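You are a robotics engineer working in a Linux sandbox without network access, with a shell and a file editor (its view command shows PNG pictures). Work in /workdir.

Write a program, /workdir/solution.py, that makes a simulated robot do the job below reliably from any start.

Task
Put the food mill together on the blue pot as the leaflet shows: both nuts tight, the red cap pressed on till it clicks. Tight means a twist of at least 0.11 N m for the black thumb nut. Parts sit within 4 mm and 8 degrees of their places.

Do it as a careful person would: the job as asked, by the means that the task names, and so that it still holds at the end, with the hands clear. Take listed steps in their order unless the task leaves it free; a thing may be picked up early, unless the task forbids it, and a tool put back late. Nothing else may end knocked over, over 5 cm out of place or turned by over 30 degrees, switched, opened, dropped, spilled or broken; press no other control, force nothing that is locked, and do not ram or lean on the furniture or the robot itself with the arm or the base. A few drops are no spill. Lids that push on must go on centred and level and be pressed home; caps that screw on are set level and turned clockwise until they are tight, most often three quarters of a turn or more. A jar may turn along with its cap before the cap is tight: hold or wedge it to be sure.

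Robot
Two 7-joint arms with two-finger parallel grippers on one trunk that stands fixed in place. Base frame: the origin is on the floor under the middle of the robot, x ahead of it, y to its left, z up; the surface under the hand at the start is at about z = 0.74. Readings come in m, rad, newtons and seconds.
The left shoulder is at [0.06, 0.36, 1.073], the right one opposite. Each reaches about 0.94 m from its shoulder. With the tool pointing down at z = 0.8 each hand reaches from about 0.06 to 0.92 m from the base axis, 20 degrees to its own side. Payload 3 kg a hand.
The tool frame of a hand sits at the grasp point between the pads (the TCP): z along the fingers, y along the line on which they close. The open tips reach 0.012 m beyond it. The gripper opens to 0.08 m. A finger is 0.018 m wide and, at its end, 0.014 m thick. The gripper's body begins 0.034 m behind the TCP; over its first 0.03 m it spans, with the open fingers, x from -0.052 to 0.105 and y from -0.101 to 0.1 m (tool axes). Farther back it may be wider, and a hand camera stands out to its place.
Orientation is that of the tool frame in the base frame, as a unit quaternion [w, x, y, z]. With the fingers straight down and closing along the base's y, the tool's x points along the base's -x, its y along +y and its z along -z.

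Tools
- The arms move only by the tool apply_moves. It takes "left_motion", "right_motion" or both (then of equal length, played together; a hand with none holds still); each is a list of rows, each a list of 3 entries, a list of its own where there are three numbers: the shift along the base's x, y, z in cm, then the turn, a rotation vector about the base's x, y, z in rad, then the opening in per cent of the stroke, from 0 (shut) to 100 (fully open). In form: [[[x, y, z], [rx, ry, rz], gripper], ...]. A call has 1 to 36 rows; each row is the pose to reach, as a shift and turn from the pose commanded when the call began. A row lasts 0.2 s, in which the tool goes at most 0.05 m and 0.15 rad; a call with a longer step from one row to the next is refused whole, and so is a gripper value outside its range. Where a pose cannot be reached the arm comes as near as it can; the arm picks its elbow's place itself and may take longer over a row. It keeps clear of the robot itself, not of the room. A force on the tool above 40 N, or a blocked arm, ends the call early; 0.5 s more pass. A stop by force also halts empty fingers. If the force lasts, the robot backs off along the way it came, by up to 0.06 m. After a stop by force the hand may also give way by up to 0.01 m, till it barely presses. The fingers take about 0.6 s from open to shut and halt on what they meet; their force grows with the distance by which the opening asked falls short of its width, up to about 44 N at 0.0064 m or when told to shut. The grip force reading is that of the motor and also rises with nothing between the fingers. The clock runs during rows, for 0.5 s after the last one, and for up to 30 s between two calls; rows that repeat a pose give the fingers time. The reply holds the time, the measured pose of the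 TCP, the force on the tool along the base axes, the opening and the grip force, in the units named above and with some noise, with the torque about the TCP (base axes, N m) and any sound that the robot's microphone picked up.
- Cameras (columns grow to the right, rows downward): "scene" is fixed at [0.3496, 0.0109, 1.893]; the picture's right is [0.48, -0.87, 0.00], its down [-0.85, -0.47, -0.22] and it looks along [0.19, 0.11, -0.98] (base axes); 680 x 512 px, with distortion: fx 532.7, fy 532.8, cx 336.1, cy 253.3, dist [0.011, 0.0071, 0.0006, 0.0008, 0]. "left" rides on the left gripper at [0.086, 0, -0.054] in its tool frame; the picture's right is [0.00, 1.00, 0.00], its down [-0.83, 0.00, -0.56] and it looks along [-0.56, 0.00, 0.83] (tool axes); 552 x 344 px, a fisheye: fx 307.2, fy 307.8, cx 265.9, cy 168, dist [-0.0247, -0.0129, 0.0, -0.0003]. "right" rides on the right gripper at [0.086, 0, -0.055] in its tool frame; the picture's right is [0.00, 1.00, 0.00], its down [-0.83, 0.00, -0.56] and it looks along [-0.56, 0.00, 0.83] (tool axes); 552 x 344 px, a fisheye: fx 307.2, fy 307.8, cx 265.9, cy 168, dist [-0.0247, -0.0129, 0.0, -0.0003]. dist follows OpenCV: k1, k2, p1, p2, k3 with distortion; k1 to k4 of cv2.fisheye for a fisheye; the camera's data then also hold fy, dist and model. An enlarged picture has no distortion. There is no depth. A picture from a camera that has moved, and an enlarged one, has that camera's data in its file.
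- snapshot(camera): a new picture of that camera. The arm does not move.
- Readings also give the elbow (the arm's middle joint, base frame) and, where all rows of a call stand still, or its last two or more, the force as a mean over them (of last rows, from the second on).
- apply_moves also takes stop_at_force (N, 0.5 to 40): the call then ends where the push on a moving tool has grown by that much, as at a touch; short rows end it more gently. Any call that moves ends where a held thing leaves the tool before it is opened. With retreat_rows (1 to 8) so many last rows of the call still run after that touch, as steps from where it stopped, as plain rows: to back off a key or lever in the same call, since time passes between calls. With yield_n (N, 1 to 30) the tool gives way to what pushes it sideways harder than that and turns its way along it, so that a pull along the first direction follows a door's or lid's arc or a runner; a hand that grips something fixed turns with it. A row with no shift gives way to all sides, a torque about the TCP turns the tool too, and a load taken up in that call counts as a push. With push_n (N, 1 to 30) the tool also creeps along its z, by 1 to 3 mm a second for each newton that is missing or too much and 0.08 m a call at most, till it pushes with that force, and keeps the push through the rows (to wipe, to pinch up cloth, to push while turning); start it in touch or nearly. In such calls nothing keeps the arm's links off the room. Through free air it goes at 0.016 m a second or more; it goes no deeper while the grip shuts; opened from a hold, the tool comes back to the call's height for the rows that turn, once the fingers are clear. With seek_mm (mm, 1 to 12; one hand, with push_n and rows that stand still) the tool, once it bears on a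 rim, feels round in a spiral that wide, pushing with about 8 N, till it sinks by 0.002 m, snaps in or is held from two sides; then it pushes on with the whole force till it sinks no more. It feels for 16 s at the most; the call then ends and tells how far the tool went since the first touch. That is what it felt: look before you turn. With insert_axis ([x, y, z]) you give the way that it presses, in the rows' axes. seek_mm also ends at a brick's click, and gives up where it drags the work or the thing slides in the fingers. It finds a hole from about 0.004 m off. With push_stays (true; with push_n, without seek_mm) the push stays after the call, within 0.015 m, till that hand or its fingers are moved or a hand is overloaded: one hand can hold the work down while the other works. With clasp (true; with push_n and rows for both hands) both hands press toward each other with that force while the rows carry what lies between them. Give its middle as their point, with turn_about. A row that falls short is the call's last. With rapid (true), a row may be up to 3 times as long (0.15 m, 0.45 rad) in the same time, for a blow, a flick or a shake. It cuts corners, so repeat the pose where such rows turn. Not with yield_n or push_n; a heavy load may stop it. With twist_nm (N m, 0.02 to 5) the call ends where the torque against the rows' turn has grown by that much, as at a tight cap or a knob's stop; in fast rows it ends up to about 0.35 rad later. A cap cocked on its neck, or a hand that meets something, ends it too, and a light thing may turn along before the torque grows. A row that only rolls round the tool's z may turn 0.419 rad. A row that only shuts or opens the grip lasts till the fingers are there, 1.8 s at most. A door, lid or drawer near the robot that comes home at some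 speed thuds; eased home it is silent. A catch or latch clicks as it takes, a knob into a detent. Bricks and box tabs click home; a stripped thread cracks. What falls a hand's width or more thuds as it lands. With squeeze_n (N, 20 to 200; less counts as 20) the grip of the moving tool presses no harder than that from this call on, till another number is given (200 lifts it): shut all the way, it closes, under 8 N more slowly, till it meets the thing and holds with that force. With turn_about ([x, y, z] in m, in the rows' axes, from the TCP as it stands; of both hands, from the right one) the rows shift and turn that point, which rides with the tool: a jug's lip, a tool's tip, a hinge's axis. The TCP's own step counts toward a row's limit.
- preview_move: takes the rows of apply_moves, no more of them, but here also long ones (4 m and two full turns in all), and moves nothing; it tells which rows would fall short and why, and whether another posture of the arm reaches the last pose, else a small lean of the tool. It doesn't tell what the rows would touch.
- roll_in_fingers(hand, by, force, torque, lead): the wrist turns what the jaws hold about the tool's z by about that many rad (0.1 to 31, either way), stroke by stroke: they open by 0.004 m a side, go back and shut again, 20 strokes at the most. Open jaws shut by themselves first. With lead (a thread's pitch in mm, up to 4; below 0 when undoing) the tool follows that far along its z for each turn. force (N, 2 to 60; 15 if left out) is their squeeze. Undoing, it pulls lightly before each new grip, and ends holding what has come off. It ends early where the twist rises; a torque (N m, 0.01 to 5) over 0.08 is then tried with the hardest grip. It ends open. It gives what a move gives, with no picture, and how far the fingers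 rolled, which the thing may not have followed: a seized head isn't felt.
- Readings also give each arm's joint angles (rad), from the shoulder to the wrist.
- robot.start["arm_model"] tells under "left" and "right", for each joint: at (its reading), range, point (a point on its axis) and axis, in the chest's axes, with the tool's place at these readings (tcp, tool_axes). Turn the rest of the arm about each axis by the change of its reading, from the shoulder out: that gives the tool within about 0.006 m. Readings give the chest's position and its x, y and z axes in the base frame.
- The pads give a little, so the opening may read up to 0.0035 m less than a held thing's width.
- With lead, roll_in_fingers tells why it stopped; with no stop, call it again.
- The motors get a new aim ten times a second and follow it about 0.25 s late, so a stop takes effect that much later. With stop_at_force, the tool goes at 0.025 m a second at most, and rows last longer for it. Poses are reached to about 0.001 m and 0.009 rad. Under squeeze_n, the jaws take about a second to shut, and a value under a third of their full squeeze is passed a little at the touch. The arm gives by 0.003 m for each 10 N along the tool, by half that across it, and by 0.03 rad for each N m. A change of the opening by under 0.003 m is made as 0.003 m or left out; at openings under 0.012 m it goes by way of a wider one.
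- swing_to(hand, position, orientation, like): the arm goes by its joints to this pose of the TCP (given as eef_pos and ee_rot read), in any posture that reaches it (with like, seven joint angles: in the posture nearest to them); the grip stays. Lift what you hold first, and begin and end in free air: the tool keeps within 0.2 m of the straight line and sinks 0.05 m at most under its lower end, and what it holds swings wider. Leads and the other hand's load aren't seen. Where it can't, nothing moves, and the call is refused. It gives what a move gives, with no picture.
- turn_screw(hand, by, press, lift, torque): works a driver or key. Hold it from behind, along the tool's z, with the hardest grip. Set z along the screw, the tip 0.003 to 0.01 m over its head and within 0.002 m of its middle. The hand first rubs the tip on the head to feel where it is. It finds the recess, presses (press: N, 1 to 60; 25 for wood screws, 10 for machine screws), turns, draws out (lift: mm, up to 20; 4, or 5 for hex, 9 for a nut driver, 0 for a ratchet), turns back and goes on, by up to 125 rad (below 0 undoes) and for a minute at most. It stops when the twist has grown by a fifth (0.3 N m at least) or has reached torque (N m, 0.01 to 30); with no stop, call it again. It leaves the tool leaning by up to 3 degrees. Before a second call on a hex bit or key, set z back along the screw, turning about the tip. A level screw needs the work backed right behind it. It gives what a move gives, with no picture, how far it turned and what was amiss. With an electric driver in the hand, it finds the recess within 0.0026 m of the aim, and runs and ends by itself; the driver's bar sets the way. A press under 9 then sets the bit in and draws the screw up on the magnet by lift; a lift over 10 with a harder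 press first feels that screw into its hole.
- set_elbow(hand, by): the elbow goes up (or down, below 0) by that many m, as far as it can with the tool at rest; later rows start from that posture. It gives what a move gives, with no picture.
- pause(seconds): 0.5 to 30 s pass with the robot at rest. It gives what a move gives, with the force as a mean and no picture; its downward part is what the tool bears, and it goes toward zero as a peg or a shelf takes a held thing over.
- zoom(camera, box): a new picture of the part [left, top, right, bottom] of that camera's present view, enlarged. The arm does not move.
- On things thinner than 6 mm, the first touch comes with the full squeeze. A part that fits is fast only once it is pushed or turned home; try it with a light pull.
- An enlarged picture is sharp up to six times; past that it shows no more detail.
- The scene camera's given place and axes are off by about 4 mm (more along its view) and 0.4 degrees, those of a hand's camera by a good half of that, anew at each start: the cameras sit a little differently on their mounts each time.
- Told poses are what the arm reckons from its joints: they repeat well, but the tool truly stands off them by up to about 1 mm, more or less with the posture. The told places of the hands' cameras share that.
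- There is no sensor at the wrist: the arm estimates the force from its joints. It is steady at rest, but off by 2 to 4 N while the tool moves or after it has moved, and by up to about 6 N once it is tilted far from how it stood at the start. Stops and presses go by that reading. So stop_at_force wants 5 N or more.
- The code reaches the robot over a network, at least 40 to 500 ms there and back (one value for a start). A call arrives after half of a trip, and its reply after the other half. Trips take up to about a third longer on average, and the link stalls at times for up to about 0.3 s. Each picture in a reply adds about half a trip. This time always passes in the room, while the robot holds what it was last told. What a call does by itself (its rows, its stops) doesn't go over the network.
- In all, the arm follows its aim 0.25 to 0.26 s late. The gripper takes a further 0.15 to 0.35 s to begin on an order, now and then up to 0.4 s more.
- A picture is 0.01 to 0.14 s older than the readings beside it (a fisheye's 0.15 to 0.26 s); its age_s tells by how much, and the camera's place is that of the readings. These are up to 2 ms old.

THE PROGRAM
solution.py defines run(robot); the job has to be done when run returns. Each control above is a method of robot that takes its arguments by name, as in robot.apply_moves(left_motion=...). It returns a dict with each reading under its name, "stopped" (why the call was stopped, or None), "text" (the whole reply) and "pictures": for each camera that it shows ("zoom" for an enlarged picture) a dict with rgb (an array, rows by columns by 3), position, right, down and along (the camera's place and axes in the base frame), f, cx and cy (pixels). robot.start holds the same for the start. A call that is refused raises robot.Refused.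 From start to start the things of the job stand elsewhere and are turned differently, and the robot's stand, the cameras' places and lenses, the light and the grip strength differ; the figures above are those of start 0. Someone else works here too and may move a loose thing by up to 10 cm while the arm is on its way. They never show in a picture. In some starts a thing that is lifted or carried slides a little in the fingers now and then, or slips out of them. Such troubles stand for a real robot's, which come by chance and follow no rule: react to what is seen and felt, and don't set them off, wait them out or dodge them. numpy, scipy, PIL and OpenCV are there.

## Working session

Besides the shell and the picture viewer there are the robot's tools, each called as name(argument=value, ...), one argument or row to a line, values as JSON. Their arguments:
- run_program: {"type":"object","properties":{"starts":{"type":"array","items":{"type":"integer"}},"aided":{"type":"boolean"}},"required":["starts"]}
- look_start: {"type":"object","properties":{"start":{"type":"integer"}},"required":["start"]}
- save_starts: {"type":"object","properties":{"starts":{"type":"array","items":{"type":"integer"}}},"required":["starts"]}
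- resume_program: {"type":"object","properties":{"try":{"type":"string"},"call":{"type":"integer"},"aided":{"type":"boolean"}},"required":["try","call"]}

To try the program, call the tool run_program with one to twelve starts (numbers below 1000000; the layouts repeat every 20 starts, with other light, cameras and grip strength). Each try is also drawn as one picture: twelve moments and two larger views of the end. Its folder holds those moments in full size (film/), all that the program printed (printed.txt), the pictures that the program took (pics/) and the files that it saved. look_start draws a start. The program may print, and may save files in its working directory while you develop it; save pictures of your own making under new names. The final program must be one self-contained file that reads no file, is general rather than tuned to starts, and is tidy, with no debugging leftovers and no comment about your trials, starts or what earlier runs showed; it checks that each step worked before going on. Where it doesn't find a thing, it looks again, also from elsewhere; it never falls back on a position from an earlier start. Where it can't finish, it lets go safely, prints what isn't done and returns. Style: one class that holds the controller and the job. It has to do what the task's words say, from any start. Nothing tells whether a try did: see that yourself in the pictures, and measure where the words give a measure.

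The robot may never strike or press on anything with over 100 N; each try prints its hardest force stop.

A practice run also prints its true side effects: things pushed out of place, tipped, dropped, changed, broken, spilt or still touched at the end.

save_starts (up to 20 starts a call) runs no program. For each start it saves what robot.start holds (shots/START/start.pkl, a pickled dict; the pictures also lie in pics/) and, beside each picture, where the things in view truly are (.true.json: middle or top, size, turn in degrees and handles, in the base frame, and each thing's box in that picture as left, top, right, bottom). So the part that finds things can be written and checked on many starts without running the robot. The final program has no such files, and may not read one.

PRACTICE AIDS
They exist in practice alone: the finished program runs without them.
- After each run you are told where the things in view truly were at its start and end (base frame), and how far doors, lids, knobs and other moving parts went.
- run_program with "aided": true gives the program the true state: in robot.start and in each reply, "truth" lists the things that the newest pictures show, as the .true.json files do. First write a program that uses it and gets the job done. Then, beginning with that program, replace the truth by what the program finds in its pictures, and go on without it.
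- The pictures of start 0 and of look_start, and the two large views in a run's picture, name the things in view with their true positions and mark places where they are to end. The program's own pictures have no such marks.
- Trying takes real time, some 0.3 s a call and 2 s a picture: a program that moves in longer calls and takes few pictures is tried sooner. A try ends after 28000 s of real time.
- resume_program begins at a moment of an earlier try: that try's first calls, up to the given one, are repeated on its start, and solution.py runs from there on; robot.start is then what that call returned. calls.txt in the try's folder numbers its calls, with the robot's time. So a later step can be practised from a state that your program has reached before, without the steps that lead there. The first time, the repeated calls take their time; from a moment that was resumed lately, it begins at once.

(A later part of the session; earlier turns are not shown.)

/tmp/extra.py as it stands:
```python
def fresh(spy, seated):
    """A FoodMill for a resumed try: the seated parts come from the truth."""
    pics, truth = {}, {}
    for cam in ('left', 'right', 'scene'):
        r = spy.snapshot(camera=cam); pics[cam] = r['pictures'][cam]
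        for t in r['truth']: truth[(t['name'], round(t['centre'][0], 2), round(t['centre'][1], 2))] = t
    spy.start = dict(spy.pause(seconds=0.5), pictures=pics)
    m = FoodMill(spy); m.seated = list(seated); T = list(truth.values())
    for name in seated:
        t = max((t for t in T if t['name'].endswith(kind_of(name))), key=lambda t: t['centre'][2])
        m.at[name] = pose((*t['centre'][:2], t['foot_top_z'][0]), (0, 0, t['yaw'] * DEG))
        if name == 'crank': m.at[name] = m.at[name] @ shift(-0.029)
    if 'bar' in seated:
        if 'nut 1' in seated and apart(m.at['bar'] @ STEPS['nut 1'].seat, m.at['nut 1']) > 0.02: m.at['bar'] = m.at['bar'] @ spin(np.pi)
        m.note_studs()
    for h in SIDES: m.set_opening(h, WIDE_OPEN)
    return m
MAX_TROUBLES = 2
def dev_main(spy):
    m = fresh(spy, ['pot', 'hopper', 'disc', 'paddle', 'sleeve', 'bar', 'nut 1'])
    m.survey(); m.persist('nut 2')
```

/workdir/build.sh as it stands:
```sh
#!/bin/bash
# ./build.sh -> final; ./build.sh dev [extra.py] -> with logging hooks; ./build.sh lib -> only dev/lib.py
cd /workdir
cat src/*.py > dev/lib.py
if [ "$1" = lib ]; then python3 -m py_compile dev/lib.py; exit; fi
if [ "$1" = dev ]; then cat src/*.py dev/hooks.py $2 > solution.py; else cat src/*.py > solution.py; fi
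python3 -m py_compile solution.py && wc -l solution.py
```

run_program(
  starts=[305,302,304],
  aided=true,
)

```text
start 305: the program ran to its end; ended at 1477 s after 620 calls; force stops 0; side effects: none; picture: runs/062_start305/film.png
truly, at the start (base frame, m): blue enamel pot middle [0.674, 0.266, 0.78], turned -11.0 degrees; mill hopper middle [0.673, 0.522, 0.788], turned -95.0 degrees; sieve disc middle [0.743, -0.176, 0.757], turned -68.0 degrees; mill paddle middle [0.656, 0.082, 0.79], turned -133.0 degrees; spacer sleeve middle [0.532, 0.259, 0.754], turned 2.0 degrees; cross bar middle [0.546, 0.626, 0.752], turned -104.0 degrees; mill crank middle [0.635, -0.101, 0.771], turned 108.0 degrees; black thumb nut middle [0.458, 0.003, 0.748], turned 32.0 degrees; black thumb nut middle [0.548, 0.167, 0.748], turned -72.0 degrees; red spindle cap middle [0.788, 0.042, 0.757], turned -45.0 degrees; paddle board middle [0.661, -0.051, 0.752], turned -87.0 degrees; hopper board middle [0.628, 0.526, 0.744], turned -95.0 degrees
truly, at the end (base frame, m): blue enamel pot middle [0.674, 0.266, 0.78], turned -11.0 degrees; mill hopper middle [0.673, 0.266, 0.841], turned -116.0 degrees; sieve disc middle [0.673, 0.266, 0.812], turned -38.0 degrees; mill paddle middle [0.674, 0.265, 0.85], turned 65.0 degrees; spacer sleeve middle [0.674, 0.265, 0.845], turned -47.0 degrees; cross bar middle [0.673, 0.266, 0.864], turned -116.0 degrees; mill crank middle [0.702, 0.253, 0.891], turned -25.0 degrees; black thumb nut middle [0.631, 0.178, 0.876], turned 18.0 degrees; black thumb nut middle [0.716, 0.355, 0.876], turned -165.0 degrees; red spindle cap middle [0.674, 0.265, 0.891], turned -90.0 degrees; hopper board middle [0.628,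 0.526, 0.744], turned -95.0 degrees
disc: the disc slipped out of the fingers
nut 2: the nut 2 is no longer where it was
crank: the crank slipped out of the fingers
crank: the crank slipped out of the fingers
the food mill is together
end t=1476.6 calls=620 cpu=208 real=1582

start 302: the program ran to its end; ended at 1159 s after 422 calls; force stops 0; side effects: none; picture: runs/062_start302/film.png
truly, at the start (base frame, m): blue enamel pot middle [0.562, 0.066, 0.78], turned 9.0 degrees; mill hopper middle [0.603, 0.318, 0.788], turned 90.0 degrees; sieve disc middle [0.668, -0.31, 0.757], turned 165.0 degrees; mill paddle middle [0.723, -0.007, 0.783], turned 81.0 degrees; spacer sleeve middle [0.432, 0.026, 0.754], turned 110.0 degrees; cross bar middle [0.445, 0.425, 0.752], turned 87.0 degrees; mill crank middle [0.543, -0.214, 0.771], turned -143.0 degrees; black thumb nut middle [0.537, -0.407, 0.748], turned -135.0 degrees; black thumb nut middle [0.436, -0.413, 0.748], turned 22.0 degrees; red spindle cap middle [0.511, -0.319, 0.757], turned -104.0 degrees; paddle board middle [0.58, -0.225, 0.752], turned -90.0 degrees
truly, at the end (base frame, m): blue enamel pot middle [0.561, 0.066, 0.78], turned 9.0 degrees; mill hopper middle [0.562, 0.066, 0.841], turned 70.0 degrees; sieve disc middle [0.561, 0.066, 0.812], turned -148.0 degrees; mill paddle middle [0.562, 0.066, 0.851], turned 71.0 degrees; spacer sleeve middle [0.562, 0.066, 0.845], turned -164.0 degrees; cross bar middle [0.562, 0.066, 0.864], turned 70.0 degrees; mill crank middle [0.591, 0.055, 0.89], turned -19.0 degrees; black thumb nut middle [0.595, 0.158, 0.876], turned -122.0 degrees; black thumb nut middle [0.528, -0.026, 0.876], turned 31.0 degrees; red spindle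 cap middle [0.563, 0.065, 0.892], turned -59.0 degrees
the food mill is together
end t=1158.4 calls=422 cpu=89 real=1224

start 304: the program ran to its end; ended at 1369 s after 552 calls; force stops 0; side effects: none; picture: runs/062_start304/film.png
truly, at the start (base frame, m): blue enamel pot middle [0.614, 0.187, 0.78], turned 11.0 degrees; mill hopper middle [0.576, 0.504, 0.788], turned -79.0 degrees; sieve disc middle [0.61, -0.19, 0.757], turned -90.0 degrees; mill paddle middle [0.61, -0.06, 0.794], turned -90.0 degrees; spacer sleeve middle [0.671, -0.31, 0.754], turned 52.0 degrees; cross bar middle [0.419, 0.455, 0.752], turned -102.0 degrees; mill crank middle [0.505, -0.164, 0.771], turned -90.0 degrees; black thumb nut middle [0.385, 0.128, 0.748], turned 58.0 degrees; black thumb nut middle [0.459, -0.084, 0.756], turned 37.0 degrees; red spindle cap middle [0.412, -0.153, 0.757], turned -119.0 degrees; paddle board middle [0.53, -0.125, 0.752], turned -90.0 degrees; hopper board middle [0.532, 0.495, 0.744], turned -79.0 degrees
truly, at the end (base frame, m): blue enamel pot middle [0.615, 0.184, 0.78], turned 9.0 degrees; mill hopper middle [0.615, 0.184, 0.841], turned -129.0 degrees; sieve disc middle [0.615, 0.183, 0.812], turned -37.0 degrees; mill paddle middle [0.616, 0.183, 0.851], turned -129.0 degrees; spacer sleeve middle [0.616, 0.182, 0.845], turned 106.0 degrees; cross bar middle [0.616, 0.183, 0.864], turned -129.0 degrees; mill crank middle [0.64, 0.164, 0.891], turned -39.0 degrees; black thumb nut middle [0.677, 0.259, 0.876], turned 41.0 degrees; black thumb nut middle [0.553, 0.108, 0.876], turned 31.0 degrees; red spindle cap middle [0.617, 0.183, 0.891], turned -75.0 degrees; hopper board middle [0.532, 0.496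, 0.744], turned -79.0 degrees
bar: the bar won't go into its place
cap: the cap is no longer where it was
the food mill is together
end t=1369.0 calls=552 cpu=126 real=1483
```

```bash
cd /workdir && ./build.sh && cmp solution.py old/solution_055.py; for f in runs/062*/log.txt; do r=$(dirname $f | cut -d/ -f2); echo "$r $(grep -E "^tighten|fingers rolled" $f | sed -E 's/^tighten.*/|/; s/.*fingers rolled: ([0-9.-]+) \| strokes: ([0-9]+)(.*)/\1\/\2\3/; s/ \| stopped: the twist at the wrist rose.*/T/; s/ \| stopped: (.{25}).*/(\1)/; s/\.([0-9])[0-9]+/.\1/' | tr '\n' ' ')"; done | cut -c1-900
```

```text
1612 solution.py
062_start302 | 18.3/7 15.7/6 4.1/4T 0.0/2T | 18.6/7 15.7/6 3.6/4T 0.0/2T 
062_start304 | 18.3/7 16.4/6 3.2/4T 2.8/5T | 18.6/7 15.7/6 4.5/5T 0.0/2T 
062_start305 | 18.6/7 15.7/6 3.6/4T 0.0/2T | 17.8/7 15.7/6 4.5/4T 0.0/2T 
```

```bash
cd /workdir && ./build.sh && cmp solution.py old/solution_055.py && echo same && wc -l solution.py && python -m py_compile solution.py && echo compiles && grep -nE "open\(|np\.load|pickle|truth|imwrite|\.save\(" solution.py | head; ls -d */ | head -80
```

```text
1612 solution.py
same
1612 solution.py
compiles
__pycache__/
dev/
old/
pics/
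runs/
shots/
src/
start0/
```

```bash
cd /workdir && sed -n 1,520p solution.py
```

```text
"""Put the food mill together on the blue pot, in the order of the leaflet.

Every part is found by fitting a wire model of it to the edges in the hand
cameras' pictures: on the table, again in the fingers, and once more in its
place. Poses are 4 x 4 matrices in the base frame; lengths are in metres.
"""
from types import SimpleNamespace

import cv2
import numpy as np
from scipy.spatial.transform import Rotation

MM = 0.001
DEG = np.pi / 180
UP = np.array([0.0, 0.0, 1.0])
TOOL_DOWN = np.diag([-1.0, 1.0, -1.0, 1.0])


# ---------------------------------------------------------------- geometry

def pose(position=(0, 0, 0), turn=(0, 0, 0)):
    """The pose at a position, turned by a rotation vector."""
    matrix = np.eye(4)
    matrix[:3, :3] = Rotation.from_rotvec(turn).as_matrix()
    matrix[:3, 3] = position
    return matrix


def shift(x=0.0, y=0.0, z=0.0):
    return pose((x, y, z))


def spin(angle):
    return pose(turn=(0, 0, angle))


def pitch(angle):
    return pose(turn=(0, angle, 0))


def inverse(matrix):
    return np.linalg.inv(matrix)


def carry(matrix, points):
    return np.asarray(points) @ matrix[:3, :3].T + matrix[:3, 3]


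def rotvec(matrix):
    return Rotation.from_matrix(matrix[:3, :3]).as_rotvec()


def wrap(angle, period=2 * np.pi):
    return (angle + period / 2) % period - period / 2


def length(vector):
    return np.linalg.norm(vector, axis=-1)


def tilt_of(matrix):
    return np.arccos(np.clip(matrix[2, 2], -1, 1))


def swing_and_yaw(matrix):
    """Split an orientation into a turn about the vertical and the lean that follows it."""
    axis = np.cross(UP, matrix[:3, 2])
    lean = axis / max(length(axis), 1e-9) * tilt_of(matrix)
    level = pose(turn=-lean) @ matrix
    return lean, np.arctan2(level[1, 0], level[0, 0])


def yaw_of(matrix):
    return swing_and_yaw(matrix)[1]


def levelled(matrix):
    return pose(matrix[:3, 3], (0, 0, yaw_of(matrix)))


def apart(a, b):
    """Horizontal distance between two poses."""
    return length(a[:2, 3] - b[:2, 3])


# ------------------------------------------------------------------ shapes
# Shapes are written in millimetres, with z up from the part's foot. An edge
# sample holds a point, the edge's direction and, for the outline of a round
# wall, its signed radius (the point then lies on the axis).

def curve(points):
    points = np.asarray(points, float)
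    along = np.diff(points, axis=0)
    middle = (points[1:] + points[:-1]) / 2
    return np.c_[middle * MM, along / length(along)[:, None], np.zeros(len(along))]


def line(a, b, count):
    return curve(np.linspace(a, b, count + 1))


def circle(radius, z, count, x=0.0):
    angle = np.linspace(0, 2 * np.pi, count, endpoint=False)
    cos, sin, zero = np.cos(angle), np.sin(angle), np.zeros(count)
    return np.c_[(x + radius * cos) * MM, radius * sin * MM, zero + z * MM, -sin, cos, zero, zero]


def wall(radius, z0, z1, count, x=0.0):
    axis = line((x, 0, z0), (x, 0, z1), count)
    return np.vstack([axis + [0, 0, 0, 0, 0, 0, side * radius * MM] for side in (-1, 1)])


def rectangle(x0, x1, half, z, along, across):
    """A level rectangle, left open at its corners."""
    return np.vstack([line((x0 + 1, y, z), (x1 - 1, y, z), along) for y in (-half, half)]
                     + [line((x, 1 - half, z), (x, half - 1, z), across) for x in (x0, x1)])


def twofold(edges):
    return np.vstack([edges, edges * [-1, -1, 1, -1, -1, 1, 1]])


def ring(z0, z1, outer, inner=-99.0, x=0.0):
    """A round solid; a radius may be a pair, for its lower and its upper end."""
    return "ring", np.r_[z0, z1, np.broadcast_to(outer, 2), np.broadcast_to(inner, 2), x] * MM


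def box(x0, x1, y0, y1, z0, z1):
    return "box", np.array([[x0, y0, z0], [x1, y1, z1]]) * MM


def blades(radius, high, low):
    """Two blades, each winding down from one height to the other over a third of a turn."""
    return "blades", np.array([radius, high, low]) * MM


def gap(solids, points):
    """How far points lie outside a set of solids (below zero inside)."""
    nearest = np.full(points.shape[:-1], np.inf)
    for form, size in solids:
        if form == "box":
            outside = np.maximum(size[0] - points, points - size[1]).max(-1)
        elif form == "blades":
            radius = np.hypot(points[..., 0], points[..., 1])
            turn = wrap(np.arctan2(points[..., 1], points[..., 0]) - 60 * DEG, np.pi) / (60 * DEG)
            above = points[..., 2] - np.interp(turn, (-1, 1), size[1:])
            outside = np.maximum.reduce([radius - size[0], (np.abs(turn) - 1) * radius, above, -4 * MM - above])
        else:
            z0, z1, outer0, outer1, inner0, inner1, x = size
            z = points[..., 2]
            part = np.clip((z - z0) / (z1 - z0), 0, 1)
            radius = np.hypot(points[..., 0] - x, points[..., 1])
            outside = np.maximum.reduce([z0 - z, z - z1, radius - outer0 - part * (outer1 - outer0),
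                                         inner0 + part * (inner1 - inner0) - radius])
        nearest = np.minimum(nearest, outside)
    return nearest


def skin(solids, step):
    """Points spread over the surfaces of solids."""
    def steps(low, high):
        return np.linspace(low, high, int(np.ceil((high - low) / step)) + 1)

    clouds = []
    for form, size in solids:
        if form == "box":
            grid = np.stack(np.meshgrid(*map(steps, size[0], size[1])), -1).reshape(-1, 3)
            clouds.append(grid[gap([(form, size)], grid) > -1e-6])
            continue
        if form == "blades":
            radius, turn = (grid.ravel() for grid in np.meshgrid(steps(0, size[0]), np.linspace(0, 120 * DEG, 25)))
            blade = np.c_[radius * np.cos(turn), radius * np.sin(turn), np.interp(turn, (0, 120 * DEG), size[1:])]
            clouds += [blade, blade * [-1, -1, 1]]
            continue
        z0, z1, outer0, outer1, inner0, inner1, x = size
        for z in steps(z0, z1):
            outer, inner = (np.interp(z, (z0, z1), ends) for ends in ((outer0, outer1), (inner0, inner1)))
            for radius in steps(max(inner, 0), outer) if z == z1 else [outer]:
                angle = steps(0, 2 * np.pi * radius) / max(radius, 1e-9)
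                clouds.append(np.c_[x + radius * np.cos(angle), radius * np.sin(angle), np.full(len(angle), z)])
    return np.vstack(clouds)


def shape(edges, solids, period=0.0, step=4 * MM):
    """Edges to fit, and solids that hide them and take up room.

    The shape looks the same after a turn by period about z (0: after any turn).
    """
    cloud = skin(solids, step)
    low, high = cloud.min(0), cloud.max(0)
    middle = (low + high) / 2
    return SimpleNamespace(edges=np.vstack(edges), groups=edges, solids=solids, cloud=cloud, period=period,
                           middle=middle, height=high[2], radius=length(cloud - middle).max())


def blade_edges():
    turn = np.linspace(0, 120 * DEG, 25)
    rim = np.c_[45.2 * np.cos(turn), 45.2 * np.sin(turn), np.linspace(22.0, 2.2, 25)]
    spokes = [line(end * [0.3, 0.3, 1], end, 10) for end in (rim[0], rim[-1])]
    return [twofold(edge) for edge in [curve(rim)] + spokes]


def knurl(z):
    turn = np.linspace(0, 2 * np.pi, 73)
    radius = 11.35 + 0.43 * np.cos(12 * turn)
    return curve(np.c_[radius * np.cos(turn), radius * np.sin(turn), np.full(73, z)])


SHAPES = {
    "pot": shape(
        [circle(75, 80, 72), circle(72, 80, 72), wall(75, 10, 76, 10)],
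        [ring(0, 80, 75, 72), ring(0, 3, 75)]),
    "hopper": shape(
        [circle(86, 60, 72), circle(83, 60, 72), circle(43, 3, 36),
         twofold(line((112, -12, 59.6), (112, 12, 59.6), 6)),
         twofold(np.vstack([line((90, y, 59.6), (110, y, 59.6), 5) for y in (-13.8, 13.8)])),
         twofold(wall(3, 62, 79, 6, x=98.1))],
        [ring(3, 60, (53, 86), (50, 83)), ring(0, 3, 53, 43), ring(20, 23, 80, 62),
         box(86, 111.8, -13.6, 13.6, 50, 59.6), box(-111.8, -86, -13.6, 13.6, 50, 59.6),
         ring(60, 81, 3, x=98.1), ring(60, 81, 3, x=-98.1)], np.pi),
    "disc": shape(
        [circle(48.5, 3, 72), circle(9, 18, 28), circle(3.45, 18, 20), wall(9, 6, 17, 4)],
        [ring(0, 3, 48.5), ring(3, 18, 9, 3.45)]),
    "paddle": shape(
        blade_edges() + [circle(12.5, 24, 24), wall(12.5, 14, 23, 3), wall(5, 26, 61, 14), wall(3, 75, 84, 6),
                         circle(2, 86.2, 10),
                         twofold(np.vstack([line((3.55, y, 63), (3.55, y, 72), 4) for y in (-3.55, 3.55)]))],
        [ring(0, 13, 3), ring(13, 24, 12.5), ring(24, 62, 5), box(-3.55, 3.55, -3.55, 3.55, 62, 74),
         ring(74, 86, 3), blades(45, 21.8, 2)], np.pi),
    "sleeve": shape(
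        [circle(10, 28, 36), circle(5.5, 28, 24), wall(10, 2, 26, 10), circle(10, 0, 24), circle(5.5, 0, 16)],
        [ring(0, 28, 10, 5.5)]),
    "bar": shape(
        [rectangle(-112, 112, 11, 8, 44, 6), circle(5.55, 8, 20), twofold(circle(3.5, 8, 14, x=98.1))],
        [box(-112, 112, -11, 11, 0, 8)], np.pi),
    "bar on hopper": shape(
        [rectangle(-112, 112, 11, 8, 44, 6), circle(86, 0, 72), circle(83, 0, 72)],
        [box(-112, 112, -11, 11, 0, 8), ring(-57, 0, (53, 86), (50, 83))], np.pi),
    "stud": shape(
        [wall(3, 1, 10.5, 10), circle(2.1, 13, 16), circle(3, 0.1, 16)],
        [ring(0, 11, 3), ring(11, 13, (3, 2.1))]),
    "nut": shape(
        [knurl(16), circle(3.3, 16, 20), wall(11.9, 5, 15, 8), knurl(4.5)[::2],
         circle(8, 0, 28), wall(8, 0.5, 4, 2), circle(3.3, 0, 20)],
        [ring(4.5, 16, 11.2, 3.3), ring(0, 4.5, 8, 3.3)], 30 * DEG),
    "crank": shape(
        [rectangle(-9.7, 9.7, 9.78, 12.08, 7, 7), rectangle(-4, 4, 4, 12.08, 5, 5),
         rectangle(-9.7, 9.7, 9.78, 0.4, 5, 5),
         twofold(np.vstack([line((9.65, y, 1), (9.65, y, 11), 4) for y in (-9.77, 9.77)])),
         np.vstack([line((12, y, 7.3), (58, y, 7.3), 12) for y in (-7.76, 7.76)]),
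         np.vstack([line((12, y, 1.63), (58, y, 1.63), 8) for y in (-7.76, 7.76)]),
         wall(11.85, 29, 40, 6, x=55.95), circle(11.7, 42.8, 24, x=55.95), circle(5.9, 7.6, 14, x=55.95)],
        [box(-9.65, 9.65, -9.75, 9.75, 0, 12), box(9.65, 64, -7.7, 7.7, 1.6, 7.2),
         ring(7, 26, (5, 11.5), x=55.95), ring(26, 42.8, 11.4, x=55.95), ring(42.8, 46, (11, 7), x=55.95)],
        2 * np.pi),
    "cap": shape(
        [circle(10, 14.8, 36), wall(10, 1, 14, 8), circle(10, 0, 28)],
        [ring(0, 14.8, 10), ring(14.8, 18, (10, 2))]),
    "bush": shape(
        [circle(9, 16, 28), circle(3.5, 16, 20)],
        [ring(0, 16, 9, 3.5)]),
    "leaflet": shape(
        [line((1, -205, 2), (1, 205, 2), 30)] + [line((6, y, 6), (62, y, 86), 20) for y in (-210, 210)],
        [box(0.7 * z, 0.7 * z + 12, -210, 210, z, z + 12) for z in range(0, 265, 12)], 2 * np.pi, 12 * MM),
}


CRANK_PROFILE = np.vstack([line((x0, 0, z0), (x1, 0, z1), 9) for x0, z0, x1, z1 in (
    (-11, 0, -11, 12), (-9, 14, 9, 14), (13, 9, 46, 9), (50, 10, 44, 27), (44, 28, 44, 42), (48, 46, 64, 46),
    (68, 42, 68, 22), (62, 0, -8, -1))])


def finger_shape(opening):
    """The edges of both finger tips in the tool frame, to find the camera's mount by."""
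    ends = [((8.0, 1.5, 10.4), (8.05, 8.7, 10.5)), ((8.3, 9.9, 10.3), (8.3, 13.6, 10.3)),
            ((8.9, 9.45, 9.6), (9.1, 9.35, -5.0)), ((8.95, 1.7, -5.4), (9.05, 8.6, -5.5)),
            ((-8.15, 0.7, -5.6), (-8.0, 7.2, -5.85)), ((8.0, 8.0, -5.9), (-7.4, 8.0, -5.9)),
            ((8.85, 14.3, 9.2), (8.9, 14.4, -5.0))]
    edges = np.vstack([line(a, b, int(length(np.subtract(a, b)))) for a, b in ends]) + [0, opening / 2, 0, 0, 0, 0, 0]
    edges = np.vstack([edges, edges * [1, -1, 1, 1, -1, 1, 1]])
    return SimpleNamespace(edges=edges, solids=[], cloud=edges[:, :3], middle=np.zeros(3), radius=0.01)


def finger_solids(opening):
    inner, solids = opening / MM / 2, []
    for y0, y1, z0, z1 in ((0, 15, -6.5, 12), (8, 21, -15, -6.5), (12, 27, -26, -15), (10, 27, -34, -26)):
        solids += [box(-9.5, 9.5, inner + y0, inner + y1, z0, z1), box(-9.5, 9.5, -inner - y1, -inner - y0, z0, z1)]
    return solids


HAND_BODY = [box(-40, 40, -108, 108, -125, -34), box(0, 111, -34, 34, -125, -34), box(-55, 0, -34, 34, -125, -50),
             ring(-260, -100, 60)]
HAND_CORNERS = np.array([(x, side * y, -34) for x, y in ((-52, 28), (105, 28), (-34, 102), (34, 102))
                         for side in (-1, 1)]) * MM

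# ------------------------------------------------------------------ vision
# A view holds a picture, the camera's pose (x right, y down, z along), its
# lens, and what may stand in the way: pairs of solids and their pose.

def told_camera(picture):
    axes = np.array([picture["right"], picture["down"], picture["along"]]).T
    return pose(picture["position"], Rotation.from_matrix(axes).as_rotvec())


def make_view(picture, camera, blockers=()):
    tone = np.log(picture["rgb"].astype(np.float32) + 20)
    return SimpleNamespace(rgb=picture["rgb"], tone=tone, camera=camera, f=picture["f"],
                           centre=np.array([picture["cx"], picture["cy"]]), blockers=list(blockers), fields={})


def fisheye_pixels(lens, points):
    """Pixels of points given in a hand camera's frame."""
    off_axis = np.hypot(points[..., 0], points[..., 1]) + 1e-12
    angle = np.arctan2(off_axis, points[..., 2])
    scale = angle * np.polyval(list(lens["dist"][::-1]) + [1], angle ** 2) / off_axis
    return np.stack([lens["f"] * scale * points[..., 0] + lens["cx"],
                     lens["fy"] * scale * points[..., 1] + lens["cy"]], -1)


def edge_field(tone, faint=0.02):
    """Edge direction as a doubled angle; its size goes toward 1 on a clear edge."""
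    tone = cv2.GaussianBlur(tone, (0, 0), 1.0)
    gx, gy = (cv2.Sobel(tone, cv2.CV_32F, *order, scale=0.125) for order in ((1, 0), (0, 1)))
    xx, yy, xy = (gx * gx).mean(-1), (gy * gy).mean(-1), (gx * gy).mean(-1)
    return np.stack([xx - yy, 2 * xy], -1) / (xx + yy + faint ** 2)[..., None]


def project(edges, poses, view):
    """Pixels and normals of edge samples, for each of several poses."""
    local = (inverse(view.camera) @ poses).astype(np.float32 if len(poses) > 9 else float)
    turn, edges = local[:, :3, :3].transpose(0, 2, 1), edges.astype(local.dtype)
    points = edges[:, :3] @ turn + local[:, None, :3, 3]
    along = edges[:, 3:6] @ turn
    across = np.cross(along, points)
    walls = edges[:, 6] != 0
    if walls.any():
        radius, side = edges[walls, 6], across[:, walls]
        points[:, walls] += side * (radius / np.sqrt(np.maximum((side ** 2).sum(-1) - radius ** 2, 1e-6)))[..., None]
        across[:, walls] = np.cross(along[:, walls], points[:, walls])
    pixels = points[..., :2] / np.maximum(points[..., 2:], 1e-3) * view.f + view.centre.astype(local.dtype)
    return pixels, across[..., :2] / (np.hypot(across[..., :1], across[..., 1:2]) + 1e-12)


def visible(part, at, view):
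    """Which edge samples are in the picture and not hidden."""
    eye = view.camera[:3, 3]
    points, along = carry(at, part.edges[:, :3]), part.edges[:, 3:6] @ at[:3, :3].T
    side = np.cross(along, points - eye)
    squarely = length(side) / length(points - eye)
    points = points + side / (length(side)[:, None] + 1e-9) * part.edges[:, 6:] * 1.06
    toward = (eye - points) / length(eye - points)[:, None]
    steps = np.r_[np.arange(0.7, 12, 1.0), np.arange(12, 60, 2.0), np.arange(60, 200, 3.0)] * MM
    rays = points[:, None] + toward[:, None] * steps[:, None]
    seen = (squarely > 0.2) & (gap(part.solids, carry(inverse(at), rays)).min(1) > -0.1 * MM)
    rays = rays[:, steps < length(eye - points).max()].astype(np.float32)
    for solids, place in view.blockers:
        seen[seen] = gap(solids, carry(inverse(place), rays[seen])).min(1, initial=1.0) > -0.1 * MM
    pixels = project(part.edges, at[None], view)[0][0]
    return seen & (pixels > 3).all(1) & (pixels < np.array(view.rgb.shape[1::-1]) - 4).all(1)


def moved(poses, steps, frame):
    """Poses after small steps (shift, turn) along the axes of a frame and about its origin."""
    change = np.tile(np.eye(4), (len(steps), 1, 1))
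    change[:, :3, :3] = Rotation.from_rotvec(steps[:, 3:]).as_matrix()
    change[:, :3, 3] = steps[:, :3]
    return frame @ change @ inverse(frame) @ poses


def agreement(edges, poses, view, grain):
    """Summed agreement of edge samples with the picture at a grain in metres, per pose."""
    distance = length(poses[0, :3, 3] - view.camera[:3, 3])
    shrink = 2 ** max(0, round(2 * np.log2(grain * view.f / distance)) / 2)
    if shrink not in view.fields:
        small = cv2.resize(view.tone, None, fx=1 / shrink, fy=1 / shrink, interpolation=cv2.INTER_AREA)
        view.fields[shrink] = np.pad(edge_field(small), ((1, 1), (1, 1), (0, 0)))
    field, sums = view.fields[shrink], []
    for start in range(0, len(poses), 2000):
        pixels, normals = project(edges, poses[start:start + 2000], view)
        index = np.clip((pixels + 0.5) / shrink + 1, 0, np.array(field.shape[1::-1]) - 1).astype(np.int32)
        found = field.reshape(-1, 2)[index[..., 1] * field.shape[1] + index[..., 0]]
        nx, ny = normals[..., 0], normals[..., 1]
        match = np.maximum(found[..., 0] * (nx * nx - ny * ny) + found[..., 1] * 2 * nx * ny, 0)
        sums.append((match ** 3).sum(1))
    return np.concatenate(sums)


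def search(part, start, views, spread, frame, tries):
    """The best step from a pose within a spread, by breeding from coarse to fine."""
    random = np.random.default_rng(0)
    lever = np.r_[1, 1, 1, np.full(3, length(carry(inverse(frame) @ start, part.cloud)).max())]
    grain = np.clip((spread * lever).max() / 6, 0.2 * MM, part.radius / 18)
    steps = random.uniform(-1, 1, (tries, 6)) * spread
    steps[0] = 0
    best = steps[0]
    for generation in range(9):
        if generation % 3 == 0:
            loose = generation == 0 and spread[3:].max() > 20 * DEG
            seen = [visible(part, moved(start, best[None], frame)[0], view) | loose for view in views]
        poses = moved(start, steps, frame)
        thin = 1 + len(steps) // 5000
        score = sum(agreement(part.edges[shown][::thin], poses, view, grain) for view, shown in zip(views, seen))
        parents = steps[np.argsort(-score)[:max(12, len(steps) // (20 if generation < 2 else 10))]]
        best = parents[0]
        count = max(300, len(steps) // 2)
        jitter = random.normal(size=(count, 6)) * np.minimum(grain * 1.2 / lever, spread / 2)
        children = parents[random.integers(len(parents), size=count)] + jitter
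        steps = np.vstack([parents, np.clip(children, -spread, spread)])
        if generation >= 2:
            grain = max(grain * 0.72, 0.12 * MM)
    return best


def nearest_edges(view, pixels, normals, reach):
    """Along each normal, the offset of the likeliest edge and its contrast."""
    offsets = np.arange(-reach - 1.5, reach + 1.6, 0.5)
    profile = 0
    for slide in (-2, -1, 0, 1, 2):
        spots = (pixels + slide * normals[:, ::-1] * [1, -1])[:, None] + offsets[:, None] * normals[:, None]
        spots = spots.astype(np.float32)
        profile = profile + cv2.remap(view.rgb.astype(np.float32), spots[..., 0], spots[..., 1], cv2.INTER_LINEAR,
                                      borderMode=cv2.BORDER_REPLICATE) / 5
    slope = length(profile[:, 4:] - profile[:, :-4])
    contrast = slope / length(profile[:, 4:] + profile[:, :-4] + 40) * 2
    offsets = offsets[3:-3]
    before, here, after = slope[:, :-2], slope[:, 1:-1], slope[:, 2:]
    peaks = (here >= before) & (here > after)
    merit = peaks * np.minimum(contrast[:, 1:-1], 0.15) * np.exp(-(offsets / reach) ** 2)
    row, pick = np.arange(len(pixels)), merit.argmax(1)
    bend = np.minimum((before - 2 * here + after)[row, pick], -1e-6)
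    return offsets[pick] + 0.25 * (before - after)[row, pick] / bend, (peaks * contrast[:, 1:-1])[row, pick]


def polish(part, start, step, views, spread, frame):
    """Draw a step onto the nearest edges; returns the pose and which edge samples were found."""
    probes = np.vstack([np.zeros(6), np.eye(6) * 1e-5])
    for turn, reach in enumerate((5, 4, 3, 2.5, 2.5, 2.5)):
        poses = moved(start, step + probes, frame)
        if turn in (0, 3):
            seen = [part.edges[visible(part, poses[0], view)] for view in views]
        normal, target, found = np.diag(spread ** -2), -step / spread ** 2, []
        for view, edges in zip(views, seen):
            if len(edges) < 8:
                continue
            pixels, normals = project(edges, poses, view)
            offset, contrast = nearest_edges(view, pixels[0], normals[0], reach)
            slope = ((pixels[1:] - pixels[0]) * normals[0]).sum(-1).T / 1e-5
            weight = contrast ** 2 / (contrast ** 2 + 0.05 ** 2) / (1 + (offset / (0.3 * reach)) ** 2) ** 2 / 4
            normal = normal + slope.T @ (slope * weight[:, None])
            target = target + slope.T @ (weight * offset)
            found.extend((np.abs(offset) < 1.3) & (contrast > 0.03))
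        step = step + np.linalg.solve(normal, target)
    return moved(start, step[None], frame)[0], found


def fit(part, start, views, spread, frame=None, tries=1500):
    """Fit a part's pose to views; returns it with the share of its edges that were found.

    The spread bounds the shift and turn from start, along the axes of the frame
    (by default the base's axes, at the part's middle). Views from different
    places never quite agree, so the edges are counted in each by itself.
    """
    spread = np.maximum(np.asarray(spread, float), 1e-7)
    frame = pose(carry(start, part.middle)) if frame is None else frame
    at, found = polish(part, start, search(part, start, views, spread, frame, tries), views, spread, frame)
    if len(views) > 1:
        play = np.r_[np.full(3, 0.1 * MM), np.full(3, 1e-7)]
        found = [hit for view in views for hit in polish(part, at, np.zeros(6), [view], play, frame)[1]]
    return at, (np.mean(found) if len(found) >= 20 else 0.0)


def right_way_round(cap, views):
    """The cap has the same outline from either end, but only its foot shows the dark bore."""
    rim = 14.8 * MM
    sights = [(inverse(cap @ shift(z=rim / 2)) @ view.camera)[:3, 3] for view in views]
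    facing, view = max(((sight[2] / length(sight), view) for sight, view in zip(sights, views)),
                       key=lambda entry: abs(entry[0]))
    end = (cap @ shift(z=rim * (facing > 0)))[None]
    spots = [project(circle(radius, 0, 12), end, view)[0].astype(np.float32) for radius in (1, 6.5)]
    middle, face = (np.median(cv2.remap(view.rgb, spot, None, cv2.INTER_LINEAR)[..., 0]) for spot in spots)
    wrong = abs(facing) > 0.25 and (middle < 0.75 * face) == (facing > 0)
    return cap @ pose((0, 0, rim), (0, np.pi, 0)) if wrong else cap


def looks_like(kind, at, view):
    """Tell the small round parts apart by their colour."""
    if kind not in ("nut", "cap", "sleeve"):
        return True
    part = SHAPES[kind]
    points = carry(inverse(view.camera), carry(at, part.middle))
    middle, size = points[:2] / points[2] * view.f + view.centre, 10 * MM / points[2] * view.f
    rows, columns = np.indices(view.rgb.shape[:2])[:, ::4, ::4]
    radius, colours = np.hypot(columns - middle[0], rows - middle[1]) / size, view.rgb[::4, ::4]
    if not (radius < 0.8).any():
        return False
    own, around = (np.median(colours[zone], 0) + 1.0 for zone in (radius < 0.8, radius > 1.7))
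    red, dark = own[0] * own[2] > 1.6 * own[1] ** 2, own[1] < 0.62 * around[1]
    return {"cap": red, "nut": dark and not red, "sleeve": not red and own[2] > 0.62 * around[2]}[kind]


# --------------------------------------------------------------- table map
# Wide pictures are laid flat on planes at several heights and averaged. What
# truly lies at a height agrees between the pictures; prints and shadows fade.

TABLE = 0.74
BOARD = 8 * MM
CELL = 2 * MM
BINS = 8
ON_THE_POT = {"hopper": 60 * MM, "bar": 120 * MM}
TINTS = {"nut": (-0.33, -0.33, -0.33), "cap": (1.0, -1.0, 0.0), "sleeve": (-0.5, 0.0, 1.5)}
LEANS = {"nut": (0, 180, 90, 50), "cap": (0, 90), "sleeve": (0, 90)}


def table_map(shots, low, high):
    """Edge directions and tints of a region; shots are pairs of a picture and its camera."""
    x, y = np.meshgrid(np.arange(low[0], high[0], CELL), np.arange(low[1], high[1], CELL))
    grid = np.stack([x, y, np.full(x.shape, TABLE)], -1)
    angles = np.arange(BINS) * 2 * np.pi / BINS
    sheets = []
    for picture, camera in shots:
```

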